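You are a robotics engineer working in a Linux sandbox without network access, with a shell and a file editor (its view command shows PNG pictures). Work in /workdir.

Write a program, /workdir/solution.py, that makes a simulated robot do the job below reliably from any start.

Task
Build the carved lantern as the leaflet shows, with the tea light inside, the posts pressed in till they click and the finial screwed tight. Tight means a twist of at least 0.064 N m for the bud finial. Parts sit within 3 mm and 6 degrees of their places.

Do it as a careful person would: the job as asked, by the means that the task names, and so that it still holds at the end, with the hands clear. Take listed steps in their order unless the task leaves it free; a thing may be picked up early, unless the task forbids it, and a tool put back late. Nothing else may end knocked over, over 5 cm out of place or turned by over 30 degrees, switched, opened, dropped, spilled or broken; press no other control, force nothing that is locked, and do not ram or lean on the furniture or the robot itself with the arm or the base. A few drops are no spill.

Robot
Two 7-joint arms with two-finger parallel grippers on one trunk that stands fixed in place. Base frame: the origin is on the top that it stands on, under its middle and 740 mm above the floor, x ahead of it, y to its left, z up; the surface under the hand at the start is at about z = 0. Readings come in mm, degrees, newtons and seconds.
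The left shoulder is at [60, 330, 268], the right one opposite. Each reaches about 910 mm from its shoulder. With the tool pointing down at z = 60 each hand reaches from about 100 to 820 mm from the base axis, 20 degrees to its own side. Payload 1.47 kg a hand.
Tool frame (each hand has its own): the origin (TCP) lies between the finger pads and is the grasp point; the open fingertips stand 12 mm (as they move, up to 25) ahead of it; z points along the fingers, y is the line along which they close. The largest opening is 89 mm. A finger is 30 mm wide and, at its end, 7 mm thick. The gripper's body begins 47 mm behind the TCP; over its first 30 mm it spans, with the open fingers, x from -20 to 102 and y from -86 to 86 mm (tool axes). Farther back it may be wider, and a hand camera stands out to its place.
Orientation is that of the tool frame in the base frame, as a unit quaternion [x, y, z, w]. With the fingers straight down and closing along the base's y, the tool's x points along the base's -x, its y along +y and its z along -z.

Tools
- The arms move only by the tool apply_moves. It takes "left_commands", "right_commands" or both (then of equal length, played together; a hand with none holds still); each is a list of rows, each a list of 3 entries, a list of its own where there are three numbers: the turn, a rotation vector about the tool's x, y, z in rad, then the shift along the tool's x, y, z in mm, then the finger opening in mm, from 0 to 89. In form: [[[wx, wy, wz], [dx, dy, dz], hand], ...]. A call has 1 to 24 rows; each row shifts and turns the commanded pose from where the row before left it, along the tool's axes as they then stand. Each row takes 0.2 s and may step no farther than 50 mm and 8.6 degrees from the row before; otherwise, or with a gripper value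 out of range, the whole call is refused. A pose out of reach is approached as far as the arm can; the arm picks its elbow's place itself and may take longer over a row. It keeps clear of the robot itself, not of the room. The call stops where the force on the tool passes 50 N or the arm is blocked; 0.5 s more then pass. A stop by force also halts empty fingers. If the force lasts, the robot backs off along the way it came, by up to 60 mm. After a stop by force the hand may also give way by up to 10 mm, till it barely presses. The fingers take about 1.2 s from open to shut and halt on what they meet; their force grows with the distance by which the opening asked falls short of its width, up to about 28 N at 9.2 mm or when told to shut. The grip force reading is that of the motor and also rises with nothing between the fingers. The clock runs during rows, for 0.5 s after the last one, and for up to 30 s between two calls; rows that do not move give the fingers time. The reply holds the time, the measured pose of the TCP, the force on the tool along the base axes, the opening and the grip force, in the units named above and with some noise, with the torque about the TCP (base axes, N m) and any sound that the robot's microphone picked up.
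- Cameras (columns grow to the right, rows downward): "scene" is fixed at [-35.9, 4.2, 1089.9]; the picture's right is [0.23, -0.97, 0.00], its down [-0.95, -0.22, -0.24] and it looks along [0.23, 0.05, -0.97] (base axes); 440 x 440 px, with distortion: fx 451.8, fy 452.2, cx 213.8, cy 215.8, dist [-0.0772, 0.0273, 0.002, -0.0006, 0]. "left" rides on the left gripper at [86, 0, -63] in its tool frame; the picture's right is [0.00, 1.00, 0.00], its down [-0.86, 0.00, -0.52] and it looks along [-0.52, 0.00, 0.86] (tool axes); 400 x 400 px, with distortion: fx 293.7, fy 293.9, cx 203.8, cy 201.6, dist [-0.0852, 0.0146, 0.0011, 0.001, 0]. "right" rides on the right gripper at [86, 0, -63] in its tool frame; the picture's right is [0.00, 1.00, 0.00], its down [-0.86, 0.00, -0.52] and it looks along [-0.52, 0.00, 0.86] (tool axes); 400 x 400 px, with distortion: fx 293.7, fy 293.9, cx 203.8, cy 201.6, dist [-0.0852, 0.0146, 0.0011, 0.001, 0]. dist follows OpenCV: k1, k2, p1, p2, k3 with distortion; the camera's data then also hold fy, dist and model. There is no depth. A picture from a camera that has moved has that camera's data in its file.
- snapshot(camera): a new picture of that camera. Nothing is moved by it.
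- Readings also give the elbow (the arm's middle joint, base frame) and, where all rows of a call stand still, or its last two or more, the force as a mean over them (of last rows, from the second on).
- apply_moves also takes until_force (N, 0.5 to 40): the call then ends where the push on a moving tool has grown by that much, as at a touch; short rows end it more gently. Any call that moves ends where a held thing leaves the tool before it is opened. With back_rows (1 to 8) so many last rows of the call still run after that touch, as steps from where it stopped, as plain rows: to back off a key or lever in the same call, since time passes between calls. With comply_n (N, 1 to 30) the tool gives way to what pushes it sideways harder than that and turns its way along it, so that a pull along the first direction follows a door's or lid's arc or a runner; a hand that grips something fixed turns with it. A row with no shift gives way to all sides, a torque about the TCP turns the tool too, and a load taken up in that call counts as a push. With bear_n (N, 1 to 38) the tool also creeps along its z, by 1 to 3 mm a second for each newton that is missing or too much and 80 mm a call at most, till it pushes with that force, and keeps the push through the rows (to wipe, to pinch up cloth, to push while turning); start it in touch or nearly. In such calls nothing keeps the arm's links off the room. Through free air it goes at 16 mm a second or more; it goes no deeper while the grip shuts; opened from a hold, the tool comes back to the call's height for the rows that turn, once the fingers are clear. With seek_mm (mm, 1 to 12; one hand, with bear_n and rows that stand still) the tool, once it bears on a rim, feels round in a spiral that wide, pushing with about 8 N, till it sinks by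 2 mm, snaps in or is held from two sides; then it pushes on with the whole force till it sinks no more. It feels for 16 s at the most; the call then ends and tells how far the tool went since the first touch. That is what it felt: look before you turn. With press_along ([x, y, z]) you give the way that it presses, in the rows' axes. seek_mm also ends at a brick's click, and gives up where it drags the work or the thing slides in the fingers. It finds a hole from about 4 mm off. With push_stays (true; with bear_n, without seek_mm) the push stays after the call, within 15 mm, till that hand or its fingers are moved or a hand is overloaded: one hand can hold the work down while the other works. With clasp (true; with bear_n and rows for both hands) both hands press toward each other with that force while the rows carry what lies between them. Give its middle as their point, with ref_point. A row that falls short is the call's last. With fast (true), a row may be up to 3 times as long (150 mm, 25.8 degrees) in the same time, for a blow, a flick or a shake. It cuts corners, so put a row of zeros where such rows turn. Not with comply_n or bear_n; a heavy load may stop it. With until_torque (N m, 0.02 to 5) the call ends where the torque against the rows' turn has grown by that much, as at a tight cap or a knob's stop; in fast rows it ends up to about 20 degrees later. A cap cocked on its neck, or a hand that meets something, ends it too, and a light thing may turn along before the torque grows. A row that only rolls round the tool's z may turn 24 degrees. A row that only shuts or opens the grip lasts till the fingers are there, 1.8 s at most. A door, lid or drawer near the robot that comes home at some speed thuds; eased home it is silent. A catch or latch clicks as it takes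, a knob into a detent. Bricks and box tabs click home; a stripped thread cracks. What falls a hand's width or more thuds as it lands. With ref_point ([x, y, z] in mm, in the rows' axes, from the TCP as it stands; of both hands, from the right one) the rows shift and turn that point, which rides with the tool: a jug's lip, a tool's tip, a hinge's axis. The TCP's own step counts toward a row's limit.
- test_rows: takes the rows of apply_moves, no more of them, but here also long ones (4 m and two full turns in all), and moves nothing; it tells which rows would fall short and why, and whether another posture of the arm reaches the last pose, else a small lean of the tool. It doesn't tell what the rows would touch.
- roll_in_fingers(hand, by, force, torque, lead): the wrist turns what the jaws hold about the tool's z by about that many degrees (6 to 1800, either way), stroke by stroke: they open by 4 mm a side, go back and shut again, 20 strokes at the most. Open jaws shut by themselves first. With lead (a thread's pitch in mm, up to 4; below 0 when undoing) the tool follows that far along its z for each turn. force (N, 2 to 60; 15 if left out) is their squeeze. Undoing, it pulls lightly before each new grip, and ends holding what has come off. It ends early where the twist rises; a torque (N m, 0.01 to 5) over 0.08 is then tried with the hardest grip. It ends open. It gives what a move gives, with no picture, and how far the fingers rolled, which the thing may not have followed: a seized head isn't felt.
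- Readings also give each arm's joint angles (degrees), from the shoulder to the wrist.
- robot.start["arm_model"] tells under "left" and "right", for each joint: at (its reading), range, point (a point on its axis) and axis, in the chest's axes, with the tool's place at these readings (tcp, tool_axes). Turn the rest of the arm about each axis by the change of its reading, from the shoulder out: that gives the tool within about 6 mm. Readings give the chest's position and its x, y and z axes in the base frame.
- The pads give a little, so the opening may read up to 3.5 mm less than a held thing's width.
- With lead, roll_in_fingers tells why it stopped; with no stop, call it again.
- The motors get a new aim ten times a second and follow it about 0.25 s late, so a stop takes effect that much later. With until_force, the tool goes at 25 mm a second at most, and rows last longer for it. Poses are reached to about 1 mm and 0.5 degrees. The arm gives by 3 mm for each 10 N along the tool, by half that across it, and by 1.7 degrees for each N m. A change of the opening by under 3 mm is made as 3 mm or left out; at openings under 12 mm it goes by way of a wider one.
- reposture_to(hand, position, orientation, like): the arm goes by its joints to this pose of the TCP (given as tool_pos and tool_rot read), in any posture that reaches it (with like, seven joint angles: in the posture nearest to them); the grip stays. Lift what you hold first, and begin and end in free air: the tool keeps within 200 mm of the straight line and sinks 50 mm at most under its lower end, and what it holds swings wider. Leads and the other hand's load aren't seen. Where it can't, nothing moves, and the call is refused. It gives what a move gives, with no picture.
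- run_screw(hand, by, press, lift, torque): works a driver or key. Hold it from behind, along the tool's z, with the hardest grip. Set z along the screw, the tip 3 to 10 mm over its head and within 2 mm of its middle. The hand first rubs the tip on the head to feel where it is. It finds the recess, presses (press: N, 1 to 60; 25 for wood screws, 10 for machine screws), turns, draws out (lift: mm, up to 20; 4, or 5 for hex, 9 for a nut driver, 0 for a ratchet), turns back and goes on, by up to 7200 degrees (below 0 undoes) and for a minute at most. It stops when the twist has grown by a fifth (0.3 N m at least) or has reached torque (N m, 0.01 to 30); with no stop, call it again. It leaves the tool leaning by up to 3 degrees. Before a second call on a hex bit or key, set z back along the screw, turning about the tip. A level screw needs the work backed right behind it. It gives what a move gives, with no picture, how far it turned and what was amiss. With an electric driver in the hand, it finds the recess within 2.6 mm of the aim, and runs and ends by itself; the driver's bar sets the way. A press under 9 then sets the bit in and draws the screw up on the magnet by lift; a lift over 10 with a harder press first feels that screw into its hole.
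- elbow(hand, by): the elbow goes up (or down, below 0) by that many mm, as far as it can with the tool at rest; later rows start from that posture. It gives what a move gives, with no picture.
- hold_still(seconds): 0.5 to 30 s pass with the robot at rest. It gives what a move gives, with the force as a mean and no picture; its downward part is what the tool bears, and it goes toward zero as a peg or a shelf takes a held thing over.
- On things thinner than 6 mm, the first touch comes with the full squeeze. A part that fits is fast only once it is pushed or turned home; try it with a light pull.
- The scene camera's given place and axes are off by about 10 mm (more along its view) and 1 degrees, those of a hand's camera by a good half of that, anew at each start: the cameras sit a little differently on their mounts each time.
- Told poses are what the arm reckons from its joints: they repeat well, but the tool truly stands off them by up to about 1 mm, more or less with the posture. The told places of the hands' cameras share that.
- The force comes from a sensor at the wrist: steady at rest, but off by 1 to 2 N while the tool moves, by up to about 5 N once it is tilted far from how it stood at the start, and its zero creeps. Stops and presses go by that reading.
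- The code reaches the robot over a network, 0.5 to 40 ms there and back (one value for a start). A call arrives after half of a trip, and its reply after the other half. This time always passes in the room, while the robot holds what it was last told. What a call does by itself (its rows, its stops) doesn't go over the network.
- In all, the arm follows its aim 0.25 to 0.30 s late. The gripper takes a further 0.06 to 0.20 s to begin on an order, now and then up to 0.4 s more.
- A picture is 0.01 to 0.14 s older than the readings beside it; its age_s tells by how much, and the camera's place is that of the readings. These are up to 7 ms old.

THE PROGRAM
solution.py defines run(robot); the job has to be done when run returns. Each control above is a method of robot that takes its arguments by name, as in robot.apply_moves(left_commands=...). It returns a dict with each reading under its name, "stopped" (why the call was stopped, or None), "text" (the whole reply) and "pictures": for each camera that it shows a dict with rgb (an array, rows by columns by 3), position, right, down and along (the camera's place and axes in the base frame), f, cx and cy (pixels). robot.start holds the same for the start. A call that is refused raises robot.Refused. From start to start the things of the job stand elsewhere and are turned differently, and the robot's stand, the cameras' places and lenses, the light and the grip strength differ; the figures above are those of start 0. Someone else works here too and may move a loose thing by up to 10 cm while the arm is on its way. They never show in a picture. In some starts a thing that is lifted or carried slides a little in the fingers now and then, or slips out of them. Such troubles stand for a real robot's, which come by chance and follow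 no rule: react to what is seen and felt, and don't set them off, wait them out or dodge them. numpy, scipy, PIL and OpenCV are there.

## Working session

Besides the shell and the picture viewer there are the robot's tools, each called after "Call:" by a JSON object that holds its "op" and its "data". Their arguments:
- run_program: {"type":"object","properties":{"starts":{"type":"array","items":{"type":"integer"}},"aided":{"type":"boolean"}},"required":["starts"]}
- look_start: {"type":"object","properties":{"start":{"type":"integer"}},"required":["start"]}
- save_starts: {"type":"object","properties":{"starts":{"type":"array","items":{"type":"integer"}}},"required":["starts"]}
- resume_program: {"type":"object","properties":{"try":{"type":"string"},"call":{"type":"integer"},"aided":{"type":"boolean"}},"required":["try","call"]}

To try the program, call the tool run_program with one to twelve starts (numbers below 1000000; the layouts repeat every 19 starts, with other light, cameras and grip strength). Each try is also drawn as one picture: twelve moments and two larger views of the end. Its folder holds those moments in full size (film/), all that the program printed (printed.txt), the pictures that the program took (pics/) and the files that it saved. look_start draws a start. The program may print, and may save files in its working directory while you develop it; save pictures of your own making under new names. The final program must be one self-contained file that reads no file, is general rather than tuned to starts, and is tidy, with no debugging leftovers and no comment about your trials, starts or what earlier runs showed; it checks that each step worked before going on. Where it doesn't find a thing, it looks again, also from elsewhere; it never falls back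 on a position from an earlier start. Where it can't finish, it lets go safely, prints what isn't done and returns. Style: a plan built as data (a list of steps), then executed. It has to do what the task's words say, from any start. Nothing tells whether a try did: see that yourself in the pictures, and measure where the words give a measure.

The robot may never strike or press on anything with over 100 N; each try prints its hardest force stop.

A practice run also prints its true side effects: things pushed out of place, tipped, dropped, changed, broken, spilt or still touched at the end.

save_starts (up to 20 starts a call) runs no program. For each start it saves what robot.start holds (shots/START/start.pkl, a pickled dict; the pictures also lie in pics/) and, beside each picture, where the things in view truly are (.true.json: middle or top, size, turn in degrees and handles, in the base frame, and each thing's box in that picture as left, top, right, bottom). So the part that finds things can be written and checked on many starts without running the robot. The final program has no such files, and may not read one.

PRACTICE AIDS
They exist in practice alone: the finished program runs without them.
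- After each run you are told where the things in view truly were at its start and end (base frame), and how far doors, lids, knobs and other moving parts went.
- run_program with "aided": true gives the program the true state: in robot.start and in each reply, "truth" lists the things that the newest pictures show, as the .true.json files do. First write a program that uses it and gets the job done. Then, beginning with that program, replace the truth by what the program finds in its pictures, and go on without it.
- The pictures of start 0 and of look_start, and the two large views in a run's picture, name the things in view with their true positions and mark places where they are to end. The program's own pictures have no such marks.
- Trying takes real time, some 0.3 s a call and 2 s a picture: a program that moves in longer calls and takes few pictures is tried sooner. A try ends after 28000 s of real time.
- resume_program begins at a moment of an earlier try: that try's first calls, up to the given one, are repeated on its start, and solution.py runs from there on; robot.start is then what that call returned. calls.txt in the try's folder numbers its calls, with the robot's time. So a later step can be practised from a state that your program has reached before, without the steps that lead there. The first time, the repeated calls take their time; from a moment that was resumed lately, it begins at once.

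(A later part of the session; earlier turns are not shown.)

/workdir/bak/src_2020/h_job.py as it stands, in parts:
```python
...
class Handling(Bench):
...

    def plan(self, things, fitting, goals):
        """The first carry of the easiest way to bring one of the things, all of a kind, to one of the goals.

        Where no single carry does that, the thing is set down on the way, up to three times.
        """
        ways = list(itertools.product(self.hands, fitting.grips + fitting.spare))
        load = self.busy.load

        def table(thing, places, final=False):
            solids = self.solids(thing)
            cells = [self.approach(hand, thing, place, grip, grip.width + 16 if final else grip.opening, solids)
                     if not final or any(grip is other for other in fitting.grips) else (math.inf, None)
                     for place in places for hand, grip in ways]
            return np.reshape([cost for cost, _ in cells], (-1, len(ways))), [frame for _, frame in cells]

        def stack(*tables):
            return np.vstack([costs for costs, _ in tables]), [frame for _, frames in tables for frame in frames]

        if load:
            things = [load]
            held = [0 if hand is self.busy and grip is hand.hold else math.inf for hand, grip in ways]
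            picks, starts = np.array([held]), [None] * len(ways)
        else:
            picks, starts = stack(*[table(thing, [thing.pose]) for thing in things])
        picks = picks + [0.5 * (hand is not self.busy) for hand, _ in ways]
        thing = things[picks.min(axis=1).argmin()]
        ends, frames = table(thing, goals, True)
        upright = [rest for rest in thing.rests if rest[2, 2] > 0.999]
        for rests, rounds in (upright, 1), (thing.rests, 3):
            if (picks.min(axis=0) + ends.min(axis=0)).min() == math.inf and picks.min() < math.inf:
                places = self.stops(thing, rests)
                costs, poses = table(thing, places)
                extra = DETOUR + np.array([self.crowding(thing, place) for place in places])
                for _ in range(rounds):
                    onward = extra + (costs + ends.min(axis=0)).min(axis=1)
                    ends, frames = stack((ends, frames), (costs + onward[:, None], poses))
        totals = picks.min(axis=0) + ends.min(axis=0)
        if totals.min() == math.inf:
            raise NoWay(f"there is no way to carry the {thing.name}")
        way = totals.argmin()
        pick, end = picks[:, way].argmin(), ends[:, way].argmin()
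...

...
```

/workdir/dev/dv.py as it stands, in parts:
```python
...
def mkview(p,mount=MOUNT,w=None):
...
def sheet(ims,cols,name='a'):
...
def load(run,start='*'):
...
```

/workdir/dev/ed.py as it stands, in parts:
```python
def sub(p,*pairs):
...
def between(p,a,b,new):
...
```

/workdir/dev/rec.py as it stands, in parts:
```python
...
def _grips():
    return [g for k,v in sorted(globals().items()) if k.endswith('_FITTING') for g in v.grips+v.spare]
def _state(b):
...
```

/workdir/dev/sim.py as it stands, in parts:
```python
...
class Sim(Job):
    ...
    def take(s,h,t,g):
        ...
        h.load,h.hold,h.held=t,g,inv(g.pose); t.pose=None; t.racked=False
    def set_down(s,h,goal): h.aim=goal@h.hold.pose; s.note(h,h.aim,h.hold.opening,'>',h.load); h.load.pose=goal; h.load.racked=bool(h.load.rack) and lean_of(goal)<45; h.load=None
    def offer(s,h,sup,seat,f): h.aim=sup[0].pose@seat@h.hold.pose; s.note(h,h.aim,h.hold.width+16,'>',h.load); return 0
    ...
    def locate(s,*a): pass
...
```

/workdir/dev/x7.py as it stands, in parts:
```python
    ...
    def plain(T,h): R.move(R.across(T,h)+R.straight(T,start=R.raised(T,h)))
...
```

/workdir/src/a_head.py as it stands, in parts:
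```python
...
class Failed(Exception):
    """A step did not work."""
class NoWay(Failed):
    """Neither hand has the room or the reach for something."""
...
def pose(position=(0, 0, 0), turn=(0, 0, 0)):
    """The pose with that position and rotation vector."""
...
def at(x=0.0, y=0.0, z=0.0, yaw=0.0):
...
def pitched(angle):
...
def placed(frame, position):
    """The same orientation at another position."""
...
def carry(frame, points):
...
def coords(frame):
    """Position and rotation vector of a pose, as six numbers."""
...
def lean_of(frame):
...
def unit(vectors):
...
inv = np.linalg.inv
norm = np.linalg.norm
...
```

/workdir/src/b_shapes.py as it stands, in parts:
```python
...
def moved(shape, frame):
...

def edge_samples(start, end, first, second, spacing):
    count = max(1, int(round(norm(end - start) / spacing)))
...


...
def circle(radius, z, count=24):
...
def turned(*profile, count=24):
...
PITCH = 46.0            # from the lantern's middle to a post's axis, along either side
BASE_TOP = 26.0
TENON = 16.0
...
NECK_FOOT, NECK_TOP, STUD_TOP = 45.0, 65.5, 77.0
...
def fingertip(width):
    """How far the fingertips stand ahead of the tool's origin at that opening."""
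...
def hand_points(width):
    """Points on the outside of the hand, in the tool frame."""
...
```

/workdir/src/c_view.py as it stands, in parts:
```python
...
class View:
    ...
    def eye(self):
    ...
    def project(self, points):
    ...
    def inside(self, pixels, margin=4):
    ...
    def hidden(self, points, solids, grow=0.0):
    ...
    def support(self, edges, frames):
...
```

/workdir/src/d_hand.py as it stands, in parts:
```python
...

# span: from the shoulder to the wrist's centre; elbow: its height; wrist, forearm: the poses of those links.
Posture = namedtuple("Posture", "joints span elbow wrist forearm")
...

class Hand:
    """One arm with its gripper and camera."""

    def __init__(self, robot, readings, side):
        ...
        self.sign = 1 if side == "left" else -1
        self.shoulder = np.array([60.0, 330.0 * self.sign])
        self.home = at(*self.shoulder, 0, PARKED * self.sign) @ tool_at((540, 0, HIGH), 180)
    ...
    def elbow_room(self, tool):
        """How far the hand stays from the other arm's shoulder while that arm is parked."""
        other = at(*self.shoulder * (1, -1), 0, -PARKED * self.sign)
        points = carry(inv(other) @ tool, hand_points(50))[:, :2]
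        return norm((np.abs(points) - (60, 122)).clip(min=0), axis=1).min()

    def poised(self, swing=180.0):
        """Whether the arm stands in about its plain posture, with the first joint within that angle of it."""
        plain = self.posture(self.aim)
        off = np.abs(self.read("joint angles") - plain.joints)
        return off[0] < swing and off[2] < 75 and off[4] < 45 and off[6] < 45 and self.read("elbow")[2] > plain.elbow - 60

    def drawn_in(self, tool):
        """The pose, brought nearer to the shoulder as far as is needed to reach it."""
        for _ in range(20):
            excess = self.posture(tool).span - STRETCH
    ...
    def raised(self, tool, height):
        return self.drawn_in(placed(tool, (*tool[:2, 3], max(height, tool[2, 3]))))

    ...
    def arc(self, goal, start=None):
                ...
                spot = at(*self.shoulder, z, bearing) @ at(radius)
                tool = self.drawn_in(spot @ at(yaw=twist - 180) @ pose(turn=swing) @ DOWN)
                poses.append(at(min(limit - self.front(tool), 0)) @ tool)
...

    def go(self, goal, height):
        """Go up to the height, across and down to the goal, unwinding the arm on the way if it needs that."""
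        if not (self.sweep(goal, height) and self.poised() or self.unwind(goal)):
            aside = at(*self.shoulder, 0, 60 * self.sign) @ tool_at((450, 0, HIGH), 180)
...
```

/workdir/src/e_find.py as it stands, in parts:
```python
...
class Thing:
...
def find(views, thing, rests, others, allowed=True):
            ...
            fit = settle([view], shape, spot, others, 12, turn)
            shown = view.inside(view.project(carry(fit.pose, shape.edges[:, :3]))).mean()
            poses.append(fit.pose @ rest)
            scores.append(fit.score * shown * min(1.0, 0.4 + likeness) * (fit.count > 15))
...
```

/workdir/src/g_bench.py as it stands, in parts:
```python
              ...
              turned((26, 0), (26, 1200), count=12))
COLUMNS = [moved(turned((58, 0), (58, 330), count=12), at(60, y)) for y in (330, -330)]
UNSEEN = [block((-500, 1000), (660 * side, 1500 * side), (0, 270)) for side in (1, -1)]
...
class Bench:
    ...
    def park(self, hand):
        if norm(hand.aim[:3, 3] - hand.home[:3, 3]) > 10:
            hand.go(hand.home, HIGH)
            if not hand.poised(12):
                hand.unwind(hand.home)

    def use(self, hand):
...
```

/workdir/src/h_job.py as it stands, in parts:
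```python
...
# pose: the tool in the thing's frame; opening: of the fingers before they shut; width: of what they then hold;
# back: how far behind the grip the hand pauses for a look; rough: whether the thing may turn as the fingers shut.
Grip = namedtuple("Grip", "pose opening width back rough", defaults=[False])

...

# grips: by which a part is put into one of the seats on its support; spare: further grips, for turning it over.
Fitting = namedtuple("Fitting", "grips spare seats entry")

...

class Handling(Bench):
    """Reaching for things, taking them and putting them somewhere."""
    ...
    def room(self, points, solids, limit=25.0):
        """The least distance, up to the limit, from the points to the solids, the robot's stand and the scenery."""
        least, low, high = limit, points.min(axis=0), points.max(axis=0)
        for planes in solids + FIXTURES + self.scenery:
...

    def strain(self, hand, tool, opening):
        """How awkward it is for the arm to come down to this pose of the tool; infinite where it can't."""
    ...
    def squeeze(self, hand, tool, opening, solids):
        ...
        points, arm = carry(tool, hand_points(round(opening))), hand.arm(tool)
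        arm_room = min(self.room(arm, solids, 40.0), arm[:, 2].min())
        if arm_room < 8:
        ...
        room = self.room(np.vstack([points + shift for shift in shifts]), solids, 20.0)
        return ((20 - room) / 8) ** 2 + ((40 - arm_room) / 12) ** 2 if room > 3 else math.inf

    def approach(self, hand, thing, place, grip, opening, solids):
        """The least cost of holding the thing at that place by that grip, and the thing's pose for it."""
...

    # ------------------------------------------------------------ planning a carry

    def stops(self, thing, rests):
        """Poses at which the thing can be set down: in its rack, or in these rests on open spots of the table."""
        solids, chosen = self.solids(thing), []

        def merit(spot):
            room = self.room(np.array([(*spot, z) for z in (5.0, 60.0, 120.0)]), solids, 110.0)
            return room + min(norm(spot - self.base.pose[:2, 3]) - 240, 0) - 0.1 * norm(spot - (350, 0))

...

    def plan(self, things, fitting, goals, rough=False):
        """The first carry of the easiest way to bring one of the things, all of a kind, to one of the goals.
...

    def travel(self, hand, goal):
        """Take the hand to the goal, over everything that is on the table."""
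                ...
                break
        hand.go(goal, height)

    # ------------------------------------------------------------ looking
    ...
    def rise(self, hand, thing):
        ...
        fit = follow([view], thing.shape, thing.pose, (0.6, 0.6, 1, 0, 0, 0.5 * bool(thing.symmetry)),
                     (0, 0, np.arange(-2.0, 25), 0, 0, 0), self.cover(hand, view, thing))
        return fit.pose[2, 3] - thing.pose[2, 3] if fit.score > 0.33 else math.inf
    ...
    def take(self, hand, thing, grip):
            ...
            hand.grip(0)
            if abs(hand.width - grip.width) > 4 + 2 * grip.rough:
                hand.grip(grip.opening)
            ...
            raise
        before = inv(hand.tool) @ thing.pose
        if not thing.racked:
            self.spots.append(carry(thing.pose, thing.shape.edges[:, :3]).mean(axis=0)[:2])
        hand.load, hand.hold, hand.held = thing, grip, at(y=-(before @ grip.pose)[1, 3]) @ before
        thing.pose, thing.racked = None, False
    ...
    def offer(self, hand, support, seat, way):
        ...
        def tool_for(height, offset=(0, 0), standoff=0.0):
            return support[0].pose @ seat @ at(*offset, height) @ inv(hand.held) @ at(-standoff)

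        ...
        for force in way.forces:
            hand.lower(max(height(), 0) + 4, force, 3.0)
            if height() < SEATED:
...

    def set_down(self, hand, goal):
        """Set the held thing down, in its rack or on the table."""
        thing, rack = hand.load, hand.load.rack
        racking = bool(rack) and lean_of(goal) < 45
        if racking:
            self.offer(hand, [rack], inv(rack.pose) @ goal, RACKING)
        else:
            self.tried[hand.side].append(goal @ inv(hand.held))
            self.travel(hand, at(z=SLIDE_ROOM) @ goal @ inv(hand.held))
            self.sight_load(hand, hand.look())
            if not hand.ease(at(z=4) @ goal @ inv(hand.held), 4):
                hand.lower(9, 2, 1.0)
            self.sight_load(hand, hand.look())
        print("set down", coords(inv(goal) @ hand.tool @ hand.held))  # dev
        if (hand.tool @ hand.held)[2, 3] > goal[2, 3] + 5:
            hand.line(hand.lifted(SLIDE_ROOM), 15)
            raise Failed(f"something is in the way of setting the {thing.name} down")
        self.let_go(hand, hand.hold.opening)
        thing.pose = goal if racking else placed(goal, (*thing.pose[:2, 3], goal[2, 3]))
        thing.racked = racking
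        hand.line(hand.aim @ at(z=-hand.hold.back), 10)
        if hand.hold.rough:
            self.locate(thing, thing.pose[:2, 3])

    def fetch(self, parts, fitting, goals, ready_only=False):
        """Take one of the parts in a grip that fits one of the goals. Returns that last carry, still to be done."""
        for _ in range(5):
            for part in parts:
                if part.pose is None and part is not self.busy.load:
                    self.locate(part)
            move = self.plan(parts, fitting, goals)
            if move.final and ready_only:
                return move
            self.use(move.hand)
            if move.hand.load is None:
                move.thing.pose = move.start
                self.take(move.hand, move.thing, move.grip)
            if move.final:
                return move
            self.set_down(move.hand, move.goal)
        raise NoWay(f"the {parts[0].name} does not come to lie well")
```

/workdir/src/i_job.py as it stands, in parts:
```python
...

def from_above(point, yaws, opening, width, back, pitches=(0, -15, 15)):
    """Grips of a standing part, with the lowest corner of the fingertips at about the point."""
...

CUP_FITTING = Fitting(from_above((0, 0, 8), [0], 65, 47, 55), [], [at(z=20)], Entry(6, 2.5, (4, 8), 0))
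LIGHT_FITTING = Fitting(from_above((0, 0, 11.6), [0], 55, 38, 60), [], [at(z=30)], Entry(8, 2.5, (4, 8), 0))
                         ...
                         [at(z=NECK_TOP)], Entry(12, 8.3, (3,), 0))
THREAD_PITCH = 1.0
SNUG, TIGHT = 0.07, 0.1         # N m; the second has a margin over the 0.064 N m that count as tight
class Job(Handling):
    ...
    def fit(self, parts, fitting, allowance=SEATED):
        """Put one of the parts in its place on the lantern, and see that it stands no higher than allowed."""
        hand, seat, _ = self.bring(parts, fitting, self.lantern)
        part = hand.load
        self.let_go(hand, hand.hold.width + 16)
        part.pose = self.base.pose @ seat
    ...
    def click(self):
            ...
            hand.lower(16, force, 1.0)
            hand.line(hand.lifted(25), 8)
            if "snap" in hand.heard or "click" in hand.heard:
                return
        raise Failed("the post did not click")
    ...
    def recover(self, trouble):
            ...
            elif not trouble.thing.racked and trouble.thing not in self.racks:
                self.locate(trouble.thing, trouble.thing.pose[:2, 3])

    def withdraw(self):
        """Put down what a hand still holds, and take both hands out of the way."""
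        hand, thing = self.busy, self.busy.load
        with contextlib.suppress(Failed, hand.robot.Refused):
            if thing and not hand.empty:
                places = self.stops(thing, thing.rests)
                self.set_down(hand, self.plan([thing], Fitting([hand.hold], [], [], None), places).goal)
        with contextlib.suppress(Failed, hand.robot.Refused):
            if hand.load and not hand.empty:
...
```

View /workdir/out/a.png

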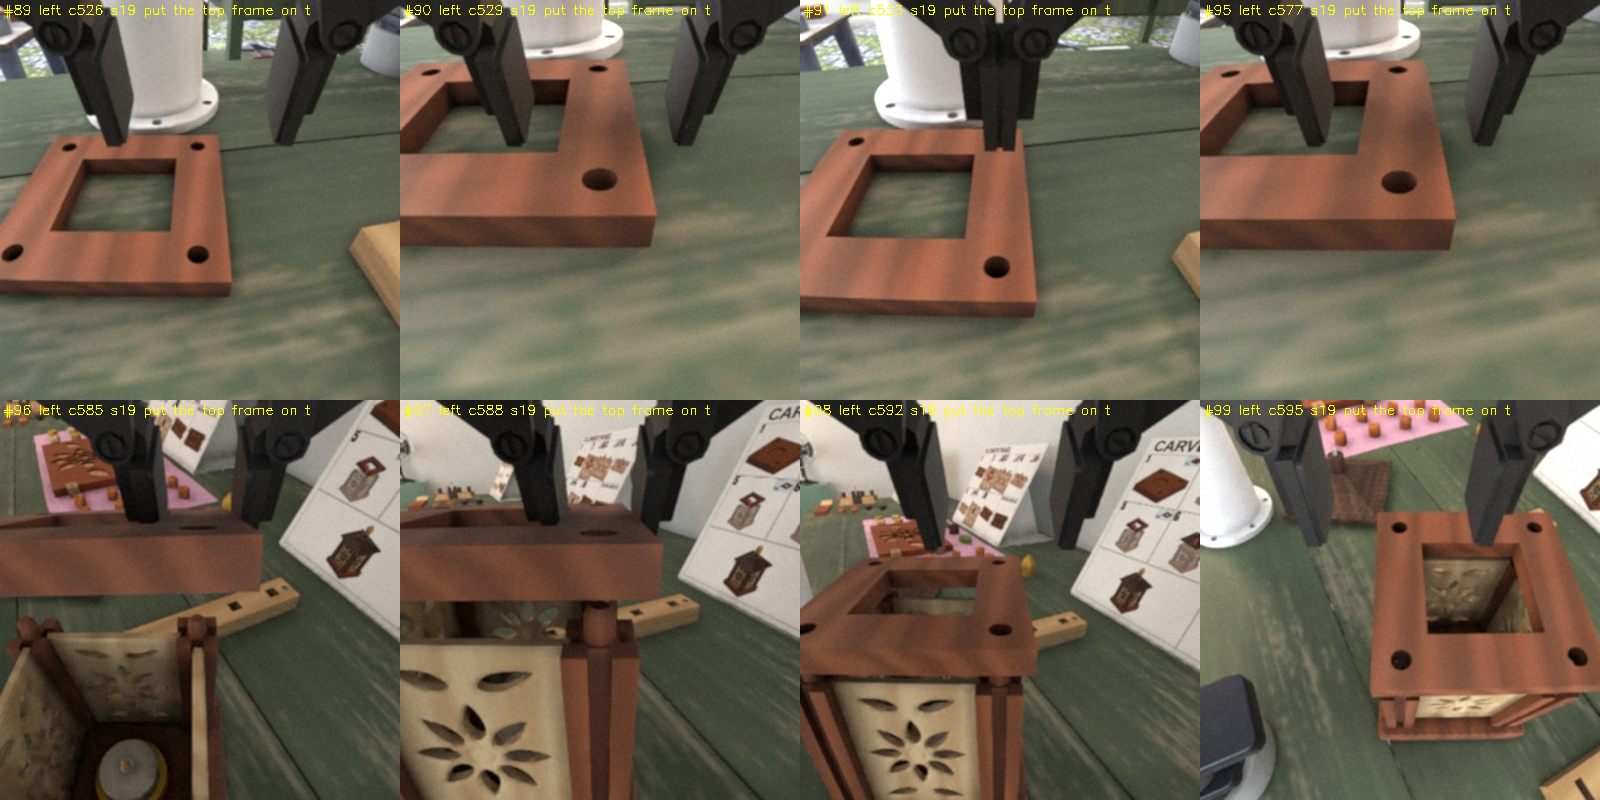

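```bash
cd /workdir/dev; cat > t4.py <<'E'
from dv import *
out=[]
for side,y in (('R',-330),('L',330)):
  c=[]
  for st in (29,31,25,54,47,38):
    for p in load(29,st):
        v=mkview(p,p['mount']); q=np.array([[60,y,0],[60,y,130.]]); px=v.project(q)
        if v.inside(px,45).all() and not v.hidden(q,v.fingers,3).any():
            d=v.eye-q[0]; c.append((np.degrees(np.arctan2(d[1],d[0])),norm(d),v))
  for lo,hi in ((-180,-35),(-35,-12),(-12,12),(12,35),(35,180)):
    k=[t for t in c if lo<t[0]<=hi]
    if not k: continue
    b,d,v=min(k,key=lambda t:t[1])
    im=cv2.resize(np.clip(v.rgb[:,:,::-1],0,255).astype(np.uint8),None,fx=2,fy=2,interpolation=cv2.INTER_CUBIC)
    for z in (0,50,100,150):
        for q in v.project(np.array([[60+r*np.cos(a),y+r*np.sin(a),z] for r,a in ((0,0),(60,0),(90,0))])): cv2.circle(im,tuple(int(t) for t in q*2),2,(0,0,255),-1)
    cx,cy=np.clip(v.project(np.array([60,y,70.]))*2-200,0,400).astype(int)
    im=im[cy:cy+400,cx:cx+400][::-1,::-1].copy(); cv2.putText(im,f'{side} {b:.0f} {d:.0f}',(3,14),0,0.5,(0,255,255),1); out.append(im)
sheet(out,4)
E
python3 t4.py
```

```text
(no output)
```

View /workdir/out/a.png

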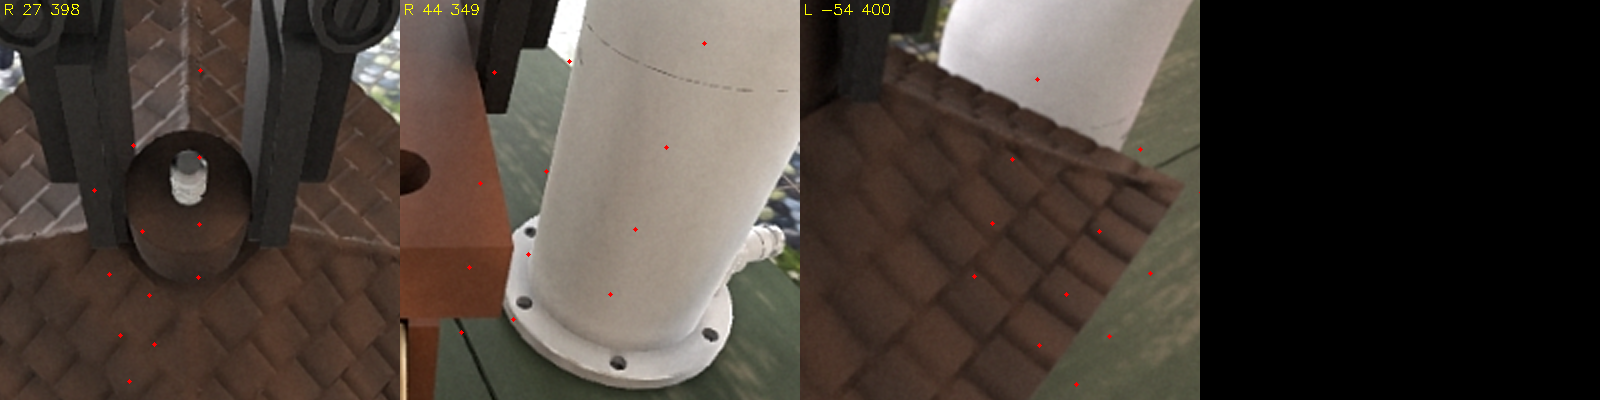

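```bash
cd /workdir/dev; cat ed.py; cat > e1.py <<'E'
from ed import *
# clearance helper
sub('b_shapes','''def edge_samples(''','''def clearance(points, solids, limit=25.0):
    """The least distance, up to the limit, from the points to the solids; below 0 inside one of them."""
    least, low, high = limit, points.min(axis=0), points.max(axis=0)
    for planes in solids:
        gaps = np.minimum(planes[:, :3] * low, planes[:, :3] * high).sum(axis=1) + planes[:, 3]
        if gaps.max() < least:
            side = planes[gaps.argmax()]
            near = points[points @ side[:3] + side[3] < least]
            least = (planes[:, :3] @ near.T + planes[:, 3:]).max(axis=0).min(initial=least)
    return least


def edge_samples(''')
between('h_job','''        least, low, high = limit, points.min''','''    def strain(''','''        return clearance(points, solids + FIXTURES + self.scenery, limit)

''')
sub('e_find','''            shown = view.inside(view.project(carry(fit.pose, shape.edges[:, :3]))).mean()
''','''            points = carry(fit.pose, shape.edges[:, :3])
            shown = view.inside(view.project(points)).mean() * (clearance(points, others) > -6)
''')
# columns
sub('d_hand','''# span: from the shoulder''','''COLUMN = 100.0                      # a load keeps this far from the axis of either arm's column
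SHOULDERS = {"left": np.array([60.0, 330.0]), "right": np.array([60.0, -330.0])}

# span: from the shoulder''',
'''class Hand:''','''def off_columns(shape, frame):
    """The shift that takes a thing at this pose clear of the arms' columns."""
    points = carry(frame, shape.edges[:, :3])[:, :2]
    return np.r_[sum(max(COLUMN - norm(points - axis, axis=1).min(), 0) * unit(points.mean(axis=0) - axis)
                     for axis in SHOULDERS.values()), 0]


class Hand:''',
'''np.array([60.0, 330.0 * self.sign])''','''SHOULDERS[side]''',
'''        """How far the hand stays from the other arm's shoulder while that arm is parked."""''',
'''        """How far the hand and the wrist stay from the other arm's shoulder while that arm is parked."""''',
'''        points = carry(inv(other) @ tool, hand_points(50))[:, :2]''',
'''        points = carry(inv(other), np.vstack([carry(tool, hand_points(50)), self.arm(tool)]))[:, :2]''',
'''    def drawn_in(self, tool):
        """The pose, brought nearer to the shoulder as far as is needed to reach it."""
''','''    def feasible(self, tool):
        """The pose, shifted as far as is needed to reach it and to keep the load off the columns."""
        if self.load:
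            tool = pose(off_columns(self.load.shape, tool @ self.held)) @ tool
''',
'''return self.drawn_in(placed(''','''return self.feasible(placed(''',
'''tool = self.drawn_in(spot''','''tool = self.feasible(spot''',
'''    def poised(self, swing=180.0):
        """Whether the arm stands in about its plain posture, with the first joint within that angle of it."""''',
'''    def poised(self, exactly=False):
        """Whether the arm stands in about its plain posture."""''',
'''        return off[0] < swing and off[2] < 75 and off[4] < 45 and off[6] < 45 and self.read("elbow")[2] > plain.elbow - 60''',
'''        limits = (12, 25, 45, 45) if exactly else (180, 75, 45, 45)
        return (off[::2] < limits).all() and self.read("elbow")[2] > plain.elbow - 60''',
'''    def go(self, goal, height):''','''    def go(self, goal, height, exactly=False):''',
'''self.sweep(goal, height) and self.poised() or''','''self.sweep(goal, height) and self.poised(exactly) or''')
sub('g_bench','''            hand.go(hand.home, HIGH)
            if not hand.poised(12):
                hand.unwind(hand.home)
''','''            hand.go(hand.home, HIGH)
            if not hand.poised(exactly=True):
                hand.unwind(hand.home)
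''','''COLUMNS = [moved(turned((58, 0), (58, 330), count=12), at(60, y)) for y in (330, -330)]''',
'''COLUMNS = [moved(turned((58, 0), (58, 330), count=12), at(*axis)) for axis in SHOULDERS.values()]''')
E
python3 e1.py; grep -n "def sub" -A12 ed.py | head -5
```

```text
def sub(p,*pairs):
    p='/workdir/src/'+p+'.py'; s=open(p).read()
    for a,b in zip(pairs[::2],pairs[1::2]):
        assert s.count(a)==1,(p,a,s.count(a)); s=s.replace(a,b)
    open(p,'w').write(s)
def between(p,a,b,new):
    p='/workdir/src/'+p+'.py'; s=open(p).read(); i=s.index(a); j=s.index(b,i) if b else len(s); open(p,'w').write(s[:i]+new+s[j:])
1:def sub(p,*pairs):
2-    p='/workdir/src/'+p+'.py'; s=open(p).read()
3-    for a,b in zip(pairs[::2],pairs[1::2]):
4-        assert s.count(a)==1,(p,a,s.count(a)); s=s.replace(a,b)
5-    open(p,'w').write(s)
```

```bash
cd /workdir/dev; cat > e2.py <<'E'
from ed import *
sub('h_job','''# back: how far behind the grip the hand pauses for a look; rough: whether the thing may turn as the fingers shut.
Grip = namedtuple("Grip", "pose opening width back rough", defaults=[False])''',
'''# back: how far behind the grip the hand pauses for a look; leeway: by how much the width may differ;
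# lean: how the thing is tipped when it is stood on its foot, to rock upright as the fingers open.
Grip = namedtuple("Grip", "pose opening width back leeway lean", defaults=[4.0, np.eye(4)])''',
'''# grips: by which a part is put into one of the seats on its support; spare: further grips, for turning it over.
Fitting = namedtuple("Fitting", "grips spare seats entry")''',
'''# grips: by which a part is put into one of the seats on its support; spare: further grips, for turning it over;
# rough: grips in which it may turn, good only for getting it out of a cramped place.
Fitting = namedtuple("Fitting", "grips seats entry spare rough", defaults=[[], []])''',
'''        arm_room = min(self.room(arm, solids, 40.0), arm[:, 2].min())''','''        arm_room = min(self.room(arm, solids, 60.0), arm[:, 2].min())''',
'''((40 - arm_room) / 12) ** 2''','''((60 - arm_room) / 15) ** 2''',
'''- 0.1 * norm(spot - (350, 0))''','''- 0.1 * norm(spot - start)''',
'''        solids, chosen = self.solids(thing), []
''','''        solids, chosen, start = self.solids(thing), [], (self.busy.aim if thing.pose is None else thing.pose)[:2, 3]
''')
between('h_job','    def approach(','    # ------------------------------------------------------------ planning','''    def approach(self, hand, thing, place, hold, opening, solids, standoff=0.0):
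        """The least cost of having the thing at that place and the tool at hold in its frame; and its pose for that."""
        least, best = math.inf, None
        options = [(self.strain(hand, frame @ hold, opening), frame) for frame in thing.alike(place)]
        for cost, frame in sorted(options, key=lambda option: option[0]):
            if cost < least:
                cost += self.squeeze(hand, frame @ hold, opening, solids)
                cost += norm(off_columns(thing.shape, frame @ hold @ at(-standoff) @ inv(hold))) / 10
            if cost < least:
                least, best = cost, frame
        return least, best

''')
between('h_job','    def plan(','    def travel(','''    def plan(self, things, fitting, goals):
        """The first carry of the easiest way to bring one of the things, all of a kind, to one of the goals.

        Where no single carry does that, the thing is set down on the way, up to three times.
        """
        ways = [(hand, grip) for hand in self.hands for grip in fitting.grips + fitting.spare]

        def table(places, cell):
            """For each place and each way, the cost and the thing's pose."""
            cells = [cell(place, hand, grip) for place in places for hand, grip in ways]
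            return np.reshape([cost for cost, _ in cells], (-1, len(ways))), [frame for _, frame in cells]

        def pick(thing, hand, grip):
            if thing is self.busy.load:
                return (0 if hand is self.busy and grip is hand.hold else math.inf), None
            cost, frame = self.approach(hand, thing, thing.pose, grip.pose, grip.opening, self.solids(thing))
            return cost + 0.5 * (hand is not self.busy), frame

        def seat(place, hand, grip):
            if not any(grip is other for other in fitting.grips):
                return math.inf, None
            return self.approach(hand, thing, place, grip.pose, grip.width + 16, solids, fitting.entry.standoff)

        def stop(place, hand, grip):
            return self.approach(hand, thing, place, leaning(place, grip) @ grip.pose, grip.opening, solids)

        things = [self.busy.load] if self.busy.load else things
        picks, starts = table(things, pick)
        thing = things[picks.min(axis=1).argmin()]
        solids = self.solids(thing)
        ends, frames = table(goals, seat)
        upright = [rest for rest in thing.rests if lean_of(rest) < 45]
        for rests, rounds in (upright, 1), (thing.rests, 3):
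            if (picks.min(axis=0) + ends.min(axis=0)).min() == math.inf and picks.min() < math.inf:
                places = self.stops(thing, rests)
                costs, poses = table(places, stop)
                extra = DETOUR + np.array([self.crowding(thing, place) for place in places])
                for _ in range(rounds):
                    onward = extra + (costs + ends.min(axis=0)).min(axis=1)
                    ends, frames = np.vstack([ends, costs + onward[:, None]]), frames + poses
        totals = picks.min(axis=0) + ends.min(axis=0)
        if totals.min() == math.inf:
            raise NoWay(f"there is no way to carry the {thing.name}")
        way = totals.argmin()
        first, last = picks[:, way].argmin(), ends[:, way].argmin()
        hand, grip = ways[way]
        print("plan", thing.name, hand.side, totals.min().round(2), "load" if self.busy.load else hand.posture(starts[first * len(ways) + way] @ grip.pose).joints.round(), hand.posture(frames[last * len(ways) + way] @ leaning(frames[last * len(ways) + way], grip) @ grip.pose).joints.round())  # dev
        return Carry(hand, things[first], grip, starts[first * len(ways) + way], frames[last * len(ways) + way],
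                     last < len(goals))

    def plan_aside(self, thing, grips):
        """The easiest carry that takes the thing, by one of the grips, to where it can be set down."""
        def cost(grip):
            solids = self.solids(thing)
            return min(self.approach(hand, thing, thing.pose, grip.pose, grip.opening, solids)[0] for hand in self.hands)

        grips = [self.busy.hold] if self.busy.load else sorted(grips, key=cost)[:4]
        return self.plan([thing], Fitting(grips, [], RACKING), self.stops(thing, thing.rests))._replace(final=False)

''')
sub('h_job','''class Handling(Bench):''','''def leaning(place, grip):
    """How a thing is tipped when it is set down at that place by that grip."""
    return grip.lean if lean_of(place) < 45 else np.eye(4)


class Handling(Bench):''',
'''        hand.go(goal, height)
''','''        hand.go(goal, height, exactly=self.room(hand.arm(goal), solids, 80.0) < 80)
''',
'''np.arange(-2.0, 25)''','''np.arange(-2.0, SLIDE_ROOM)''',
'''> 4 + 2 * grip.rough:''','''> grip.leeway:''',
'''        before = inv(hand.tool) @ thing.pose
''','''        x, _, z, _, pitch, _ = coords(inv(hand.tool) @ thing.pose @ grip.pose)      # the pads take up the rest
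''',
'''at(y=-(before @ grip.pose)[1, 3]) @ before''','''pose((x, 0, z), (0, pitch, 0)) @ inv(grip.pose)''',
'''        hand.line(hand.lifted(25), 8)

    def offer''','''        free = hand.feasible(hand.lifted(5))
        hand.move(hand.straight(free, 8) + hand.straight(at(z=20) @ free, 8, free))

    def offer''',
'''            return support[0].pose @ seat @ at(*offset, height) @ inv(hand.held) @ at(-standoff)''',
'''            tool = support[0].pose @ seat @ at(*offset, height) @ inv(hand.held)
            return hand.feasible(tool @ at(-standoff)) if standoff else tool''',
'''max(height(), 0) + 4, force''','''max(height(), 0) + 25, force''')
between('h_job','    def set_down(',None,'''    def set_down(self, hand, goal):
        """Set the held thing down, in its rack or on the table, and see that it stays there."""
        thing, rack, lean = hand.load, hand.load.rack, leaning(goal, hand.hold)
        racking = bool(rack) and lean_of(goal) < 45

        def tool_for(height):
            return at(z=height) @ goal @ lean @ inv(hand.held)

        if racking:
            self.offer(hand, [rack], inv(rack.pose) @ goal, RACKING)
        else:
            self.tried[hand.side].append(tool_for(0))
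            self.travel(hand, tool_for(SLIDE_ROOM))
            self.sight_load(hand, hand.look())
            if not hand.ease(tool_for(4), 4):
                hand.lower(20, 2, 1.0)
        print("set down", coords(inv(goal) @ hand.tool @ hand.held @ inv(lean)))  # dev
        if hand.tool[2, 3] > tool_for(25)[2, 3]:
            hand.line(hand.lifted(SLIDE_ROOM), 15)
            raise Failed(f"something is in the way of setting the {thing.name} down")
        self.let_go(hand, hand.hold.opening)
        thing.pose = goal if racking else placed(goal, (*(thing.pose @ inv(lean))[:2, 3], goal[2, 3]))
        thing.racked = racking
        hand.line(hand.aim @ at(z=-hand.hold.back), 10)
        self.sight(hand, hand.look(), [thing], 1.5 if racking else 6)

    def fetch(self, parts, fitting, goals, ready_only=False):
        """Take one of the parts in a grip that fits one of the goals. Returns that last carry, still to be done."""
        for _ in range(5):
            for part in parts:
                if part.pose is None and part is not self.busy.load:
                    self.locate(part)
            try:
                move = self.plan(parts, fitting, goals)
            except NoWay:
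                if not (fitting.rough or self.busy.load):
                    raise
                move = self.plan_aside(self.busy.load or parts[0], fitting.rough)
            if move.final and ready_only:
                return move
            self.use(move.hand)
            if move.hand.load is None:
                move.thing.pose = move.start
                self.take(move.hand, move.thing, move.grip)
            if move.final:
                return move
            self.set_down(move.hand, move.goal)
        raise NoWay(f"the {parts[0].name} does not come to lie well")
''')
between('i_job','def from_above(','THREAD_PITCH =','''STEEP = (-45, -30, 30, 45)


def from_above(point, yaws, opening, width, back, pitches=(0, -15, 15)):
    """Grips of a standing part, with the lowest corner of the fingertips at about the point."""
    return [Grip(pose(point) @ tool_at((0, 0, abs(pitch) / 5), yaw, pitch) @ at(z=-fingertip(width)), opening, width, back)
            for yaw in yaws for pitch in pitches]


def deepest(radius, width, slant):
    """A slanting tool's place against a point at the height radius, with the fingertips as low as the table allows."""
    aside = 5.0 * (abs(slant) > 15)
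    depth = (radius - 1.5 - (15 - aside) * abs(math.sin(math.radians(slant)))) / math.cos(math.radians(slant))
    return at(-math.copysign(aside, slant), 0, min(depth, 12.5) - fingertip(width))


def from_side(z, radius, width, pitches, foot=0.0, lean=0.0):
    """Grips across a part that lies with its axis at the height radius. It is stood up leaning on its foot's rim."""
    return [Grip(tool_at((0, 0, z), 0, side * pitch) @ deepest(radius, width, side * (90 - pitch)), width + 16, width, 55,
                 lean=at(-side * foot) @ pitched(-side * lean) @ at(side * foot))
            for side in (1, -1) for pitch in pitches]


def askew(z, radius):
    """Rough grips, in which the hand is turned against the lying part or takes it by its ends."""
    return [Grip(tool_at((0, 0, z), 0, 90) @ at(yaw=side * yaw) @ pitched(-slant) @ deepest(radius, width, slant),
                 width + 20, width, 55, 10)
            for side in (1, -1) for yaw, width in ((35, 35), (90, 2 * z), (145, 35)) for slant in (0, -20, 20, -45, 45)]


def all_round(seat):
    return [at(yaw=yaw) @ seat for yaw in (0, 90, 180, 270)]


def standing(grip, seat, entry):
    """The fitting of a part that stands on the table as it does in its seat."""
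    return Fitting(from_above(*grip), [at(z=seat)], entry, from_above(*grip, STEEP))


CUP_FITTING = standing(((0, 0, 6), [0], 65, 47, 55), 20, Entry(6, 2.5, (4, 8), 0))
LIGHT_FITTING = standing(((0, 0, 11.6), [0], 55, 38, 60), 30, Entry(8, 2.5, (4, 8), 0))
FRAME_FITTING = standing(((0, 46.25, 2.5), [0, 180], 58, 29.5, 60), 134, Entry(11, 4.5, (8, 15), 60))
ROOF_FITTING = standing(((0, 0, 46.7), [45], 55, 23.5, 60), 140.5, Entry(7.5, 2.5, (8, 15), 70))
POST_FITTING = Fitting(from_above((0, 0, 81), [0], 42, 22, 65) + from_side(98, 11, 22, (45, 60)),
                       all_round(at(PITCH, PITCH, BASE_TOP - TENON)), Entry(16, 10, (6,), 0),
                       from_side(70, 11, 22, [90]))
PANEL_FITTING = Fitting(from_above((0, 0, 67), [90], 26, 6, 58), all_round(at(PITCH, 0, BASE_TOP)),
                        Entry(109, 103, (5, 12), 0))
FINIAL_FITTING = Fitting(from_above((0, 0, 3), [0], 55, 29, 60, [0]), [at(z=NECK_TOP)], Entry(12, 8.3, (3,), 0),
                         from_above((0, 0, 3), [0], 45, 29, 60, STEEP)
                         + from_side(22, 14.5, 29, (45, 54, 60, 70, 90, 110, 135), 12, 18) + from_side(22, 7, 29, [90]),
                         askew(22, 14.5))
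''')
sub('i_job','from_above((0, 0, 6), [0], 65' if 0 else "((0, 0, 6), [0], 65","((0, 0, 8), [0], 65",
'''        hand, seat, _ = self.bring(parts, fitting, self.lantern)
        part = hand.load
''','''        hand, seat, left = self.bring(parts, fitting, self.lantern)
        part = hand.load
        if left > SLIDE_ROOM:
            hand.line(hand.lifted(fitting.entry.entry + 10 - left), 8)
            raise Failed(f"the {part.name} jams")
''',
'''                self.locate(trouble.thing, trouble.thing.pose[:2, 3])
''','''                self.locate(trouble.thing, trouble.thing.pose[:2, 3])
        if type(trouble) is Failed and thing:
            self.put_away()

    def put_away(self):
        self.set_down(self.busy, self.plan_aside(self.busy.load, []).goal)
''',
'''                places = self.stops(thing, thing.rests)
                self.set_down(hand, self.plan([thing], Fitting([hand.hold], [], [], None), places).goal)
''','''                self.put_away()
''')
E
python3 e2.py; sed -i 's/for g in v.grips+v.spare\]/for g in v.grips+v.spare+v.rough]/' rec.py
sed -i 's/def set_down(s,h,goal): h.aim=goal@h.hold.pose;/def set_down(s,h,goal): h.aim=goal@leaning(goal,h.hold)@h.hold.pose; s.log.append(f"[{goal[0,3]:.0f},{goal[1,3]:.0f} t{lean_of(h.aim@DOWN):.0f} arm{s.room(h.arm(h.aim),s.solids(),99):.0f}]");/' sim.py
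(python3 sim.py 0 1 2 3 4 5 6 7 8 9 > ../out/s1.txt 2>&1 &) ; python3 sim.py 10 11 12 13 14 15 16 17 18 > ../out/s2.txt 2>&1; sleep 20; cat ../out/s1.txt ../out/s2.txt
```

```text
0 23s cupR22>R5 ligR22>R6 finL14* [384,86 t5 arm77]>L22* finL6* [390,-420 t52 arm59]>L48(627)* posL22>L40 posR18>R22 posL47>L18 posR6>R11 panR8>R16 panR8>R16 panR8>R16 panL49>L16 fraL38>L20 rooL57*>L39* finR52>R11
1 24s cupL22>L5 ligR27>R6 finL21* [407,78 t5 arm75]>L19* finL14* [388,67 t27 arm87]>L16* posL18>L40 posL39>L40 posL22>L11 posR32>R11 panR8>R16 panR35>R16 panR8>R16 panL39>L16 fraL69(591)>L20 rooR80(609)>R40 finL10>L11
2 17s cupL15>L5 ligL19*>L7* finL24* [420,270 t36 arm92]>L21* posL18>L31 posL59>L41 posL22>L41 posR27>R11 panR8>R16 panR35>R16 panR8>R16 panL49>L16 fraL28(567)>L20 rooR62>R40 finL22>L11
3 15s cupL21>L5 ligL16>L6 finL11* [510,390 t52 arm56]>L24* posL18>L25 posL59>L40 posL17>L11 posR55(562)>R11 panL8>L16 panL8>L16 panL8>L16 panR49>R16 fraR60>R20 rooL79>L40 finL22>L11
4 16s cupL25>L5 ligL16>L6 finL5* [420,240 t36 arm99]>L30* posL18>L41 posL59>L27 posL22>L22 posR61>R11 panR8>R16 panR35>R16 panL8>L16 panL33>L16 fraR36>R20 rooR63*>R39* finL21>L11
5 16s cupL19>L5 ligL22>L6 finR19* [390,-480 t36 arm89]>R79* posL18>L41 posL18>L40 posL18>L41 posL51>L11 panR8>R16 panR35>R16 panR8>R16 panR49>R16 fraL28(598)>L20 rooL72>L40 finR96>R11
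6 15s cupR25>R5 ligR15>R6 finR23* [300,-480 t36 arm99]>R54* posL18>L40 posL59>L40 posL22>L11 posR31>R11 panR8>R16 panR35>R16 panL8>L16 panL39>L16 fraR71>R20 rooL65*>L39* finR72>R11
7 13s cupL23>L5 ligL19>L6 finR15(631)* [510,-510 t52 arm51]>R91* posL18>L40 posL59>L40 posL22>L37 posR54>R11 panR8>R16 panR35>R16 panL8>L16 panL44>L16 fraL28>L20 rooR83(608)>R40 finR67>R11
8 14s cupL18>L5 ligR45>R6 finR35* [340,-456 t36 arm80]>R39* posR18>R33 posR18>R39 posL18>L41 posL66>L11 panR8>R16 panR35>R16 panR8>R16 panL42(587)>L16 fraR67*>R18* rooR91>R40 finR46>R11
9 17s cupR20>R5 ligL13>L6 finL12* [406,49 t36 arm58]>L14* posL18>L21 posL59>L26 posL6>L41 posR21>R11 panR8>R16 panR35>R16 panR8>R16 panL49>L16 fraR37>R20 rooL74>L40 FAIL:e finial
10 16s cupL17>L5 ligR46>R6 finR10* [330,-510 t36 arm99]>R61* posL18>L40 posL18>L40 posL18>L40 posL65>L11 panR8>R16 panL35>L16 panR8>R16 panR49>R16 fraL27(616)*>L18* rooR49*>R39* finR78>R11
11 40s cupL41>L5 ligL3>L6 finL25 [510,278 t0 arm93]>L44 finL44* [510,300 t36 arm99]>L39* posL18>L40 posL18>L40 posL18>L40 posL66>L11 panR8>R16 panR22>R16 panR8>R16 panR49>R16 fraR93>R20 rooR84(589)>R40 finL43>L11
12 15s cupL6>L5 ligL6>L6 finL12* [390,60 t42 arm55]>L29* posL18>L40 posL59>L40 posL22>L40 posR55>R11 panR8>R16 panR35>R16 panR8>R16 panL42>L16 fraR33>R20 rooL64(168)*>L39* finL11>L11
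13 42s cupL15>L5 ligL30>L6 finL11 [180,-142 t0 arm51]>L25 finR24* [390,-510 t36 arm99]>R56* posL18>L26 posL18>L41 posL58>L11 posL21>L11 panL8>L16 panL8>L16 panR8>R16 panR49>R16 fraR72>R20 rooL65*>L39* finR23>R11
14 41s cupL16*>L4* ligL27>L6 finL21 [499,281 t0 arm90]>L64 finL44* [429,216 t36 arm99]>L26* posL18>L38 posL18>L40 posL18>L37 posL54>L11 panR8>R16 panL35>L16 panR8>R16 panR49>R16 fraR99>R20 rooR67>R40 finL32>L11
15 16s cupL20>L5 ligR20>R6 finL28* [450,300 t42 arm99]>L33* posL18>L19 posL18>L40 posL58>L40 posL22>L11 panL8>L16 panL8>L16 panL8>L16 panL49>L16 fraR71>R20 rooL59*>L39* finL23>L11
16 12s cupL37(590)>L5 ligL24>L6 finL25* [170,-60 t42 arm82]>L18* posR18>R24 posL18>L18 posL18>L40(589) posL66>L11 panR8>R16 panR35>R16 panR8>R16(158) panR48*>R5* fraR40*>R18* rooR80>R40 finR19>R11
17 16s cupR14>R5 ligL13*>L7* finL52* [450,270 t36 arm99]>L51* posL18>L40 posL59>L22 posL22>L14 posR21*>R11* panR8>R16 panR35>R16 panR8>R16 panL39>L16 fraR82>R20 rooR74(608)*>R39* finL36>L11
18 14s cupL24>L5 ligR19>R6 finL30* [420,-90 t42 arm55]>L24* posL18>L41 posL18>L41 posL18>L30 posR66>R11 panR8>R16 panR35>R16 panR8>R16 panL41>L16 fraR77>R20 rooL66>L40 finR28>R11
```

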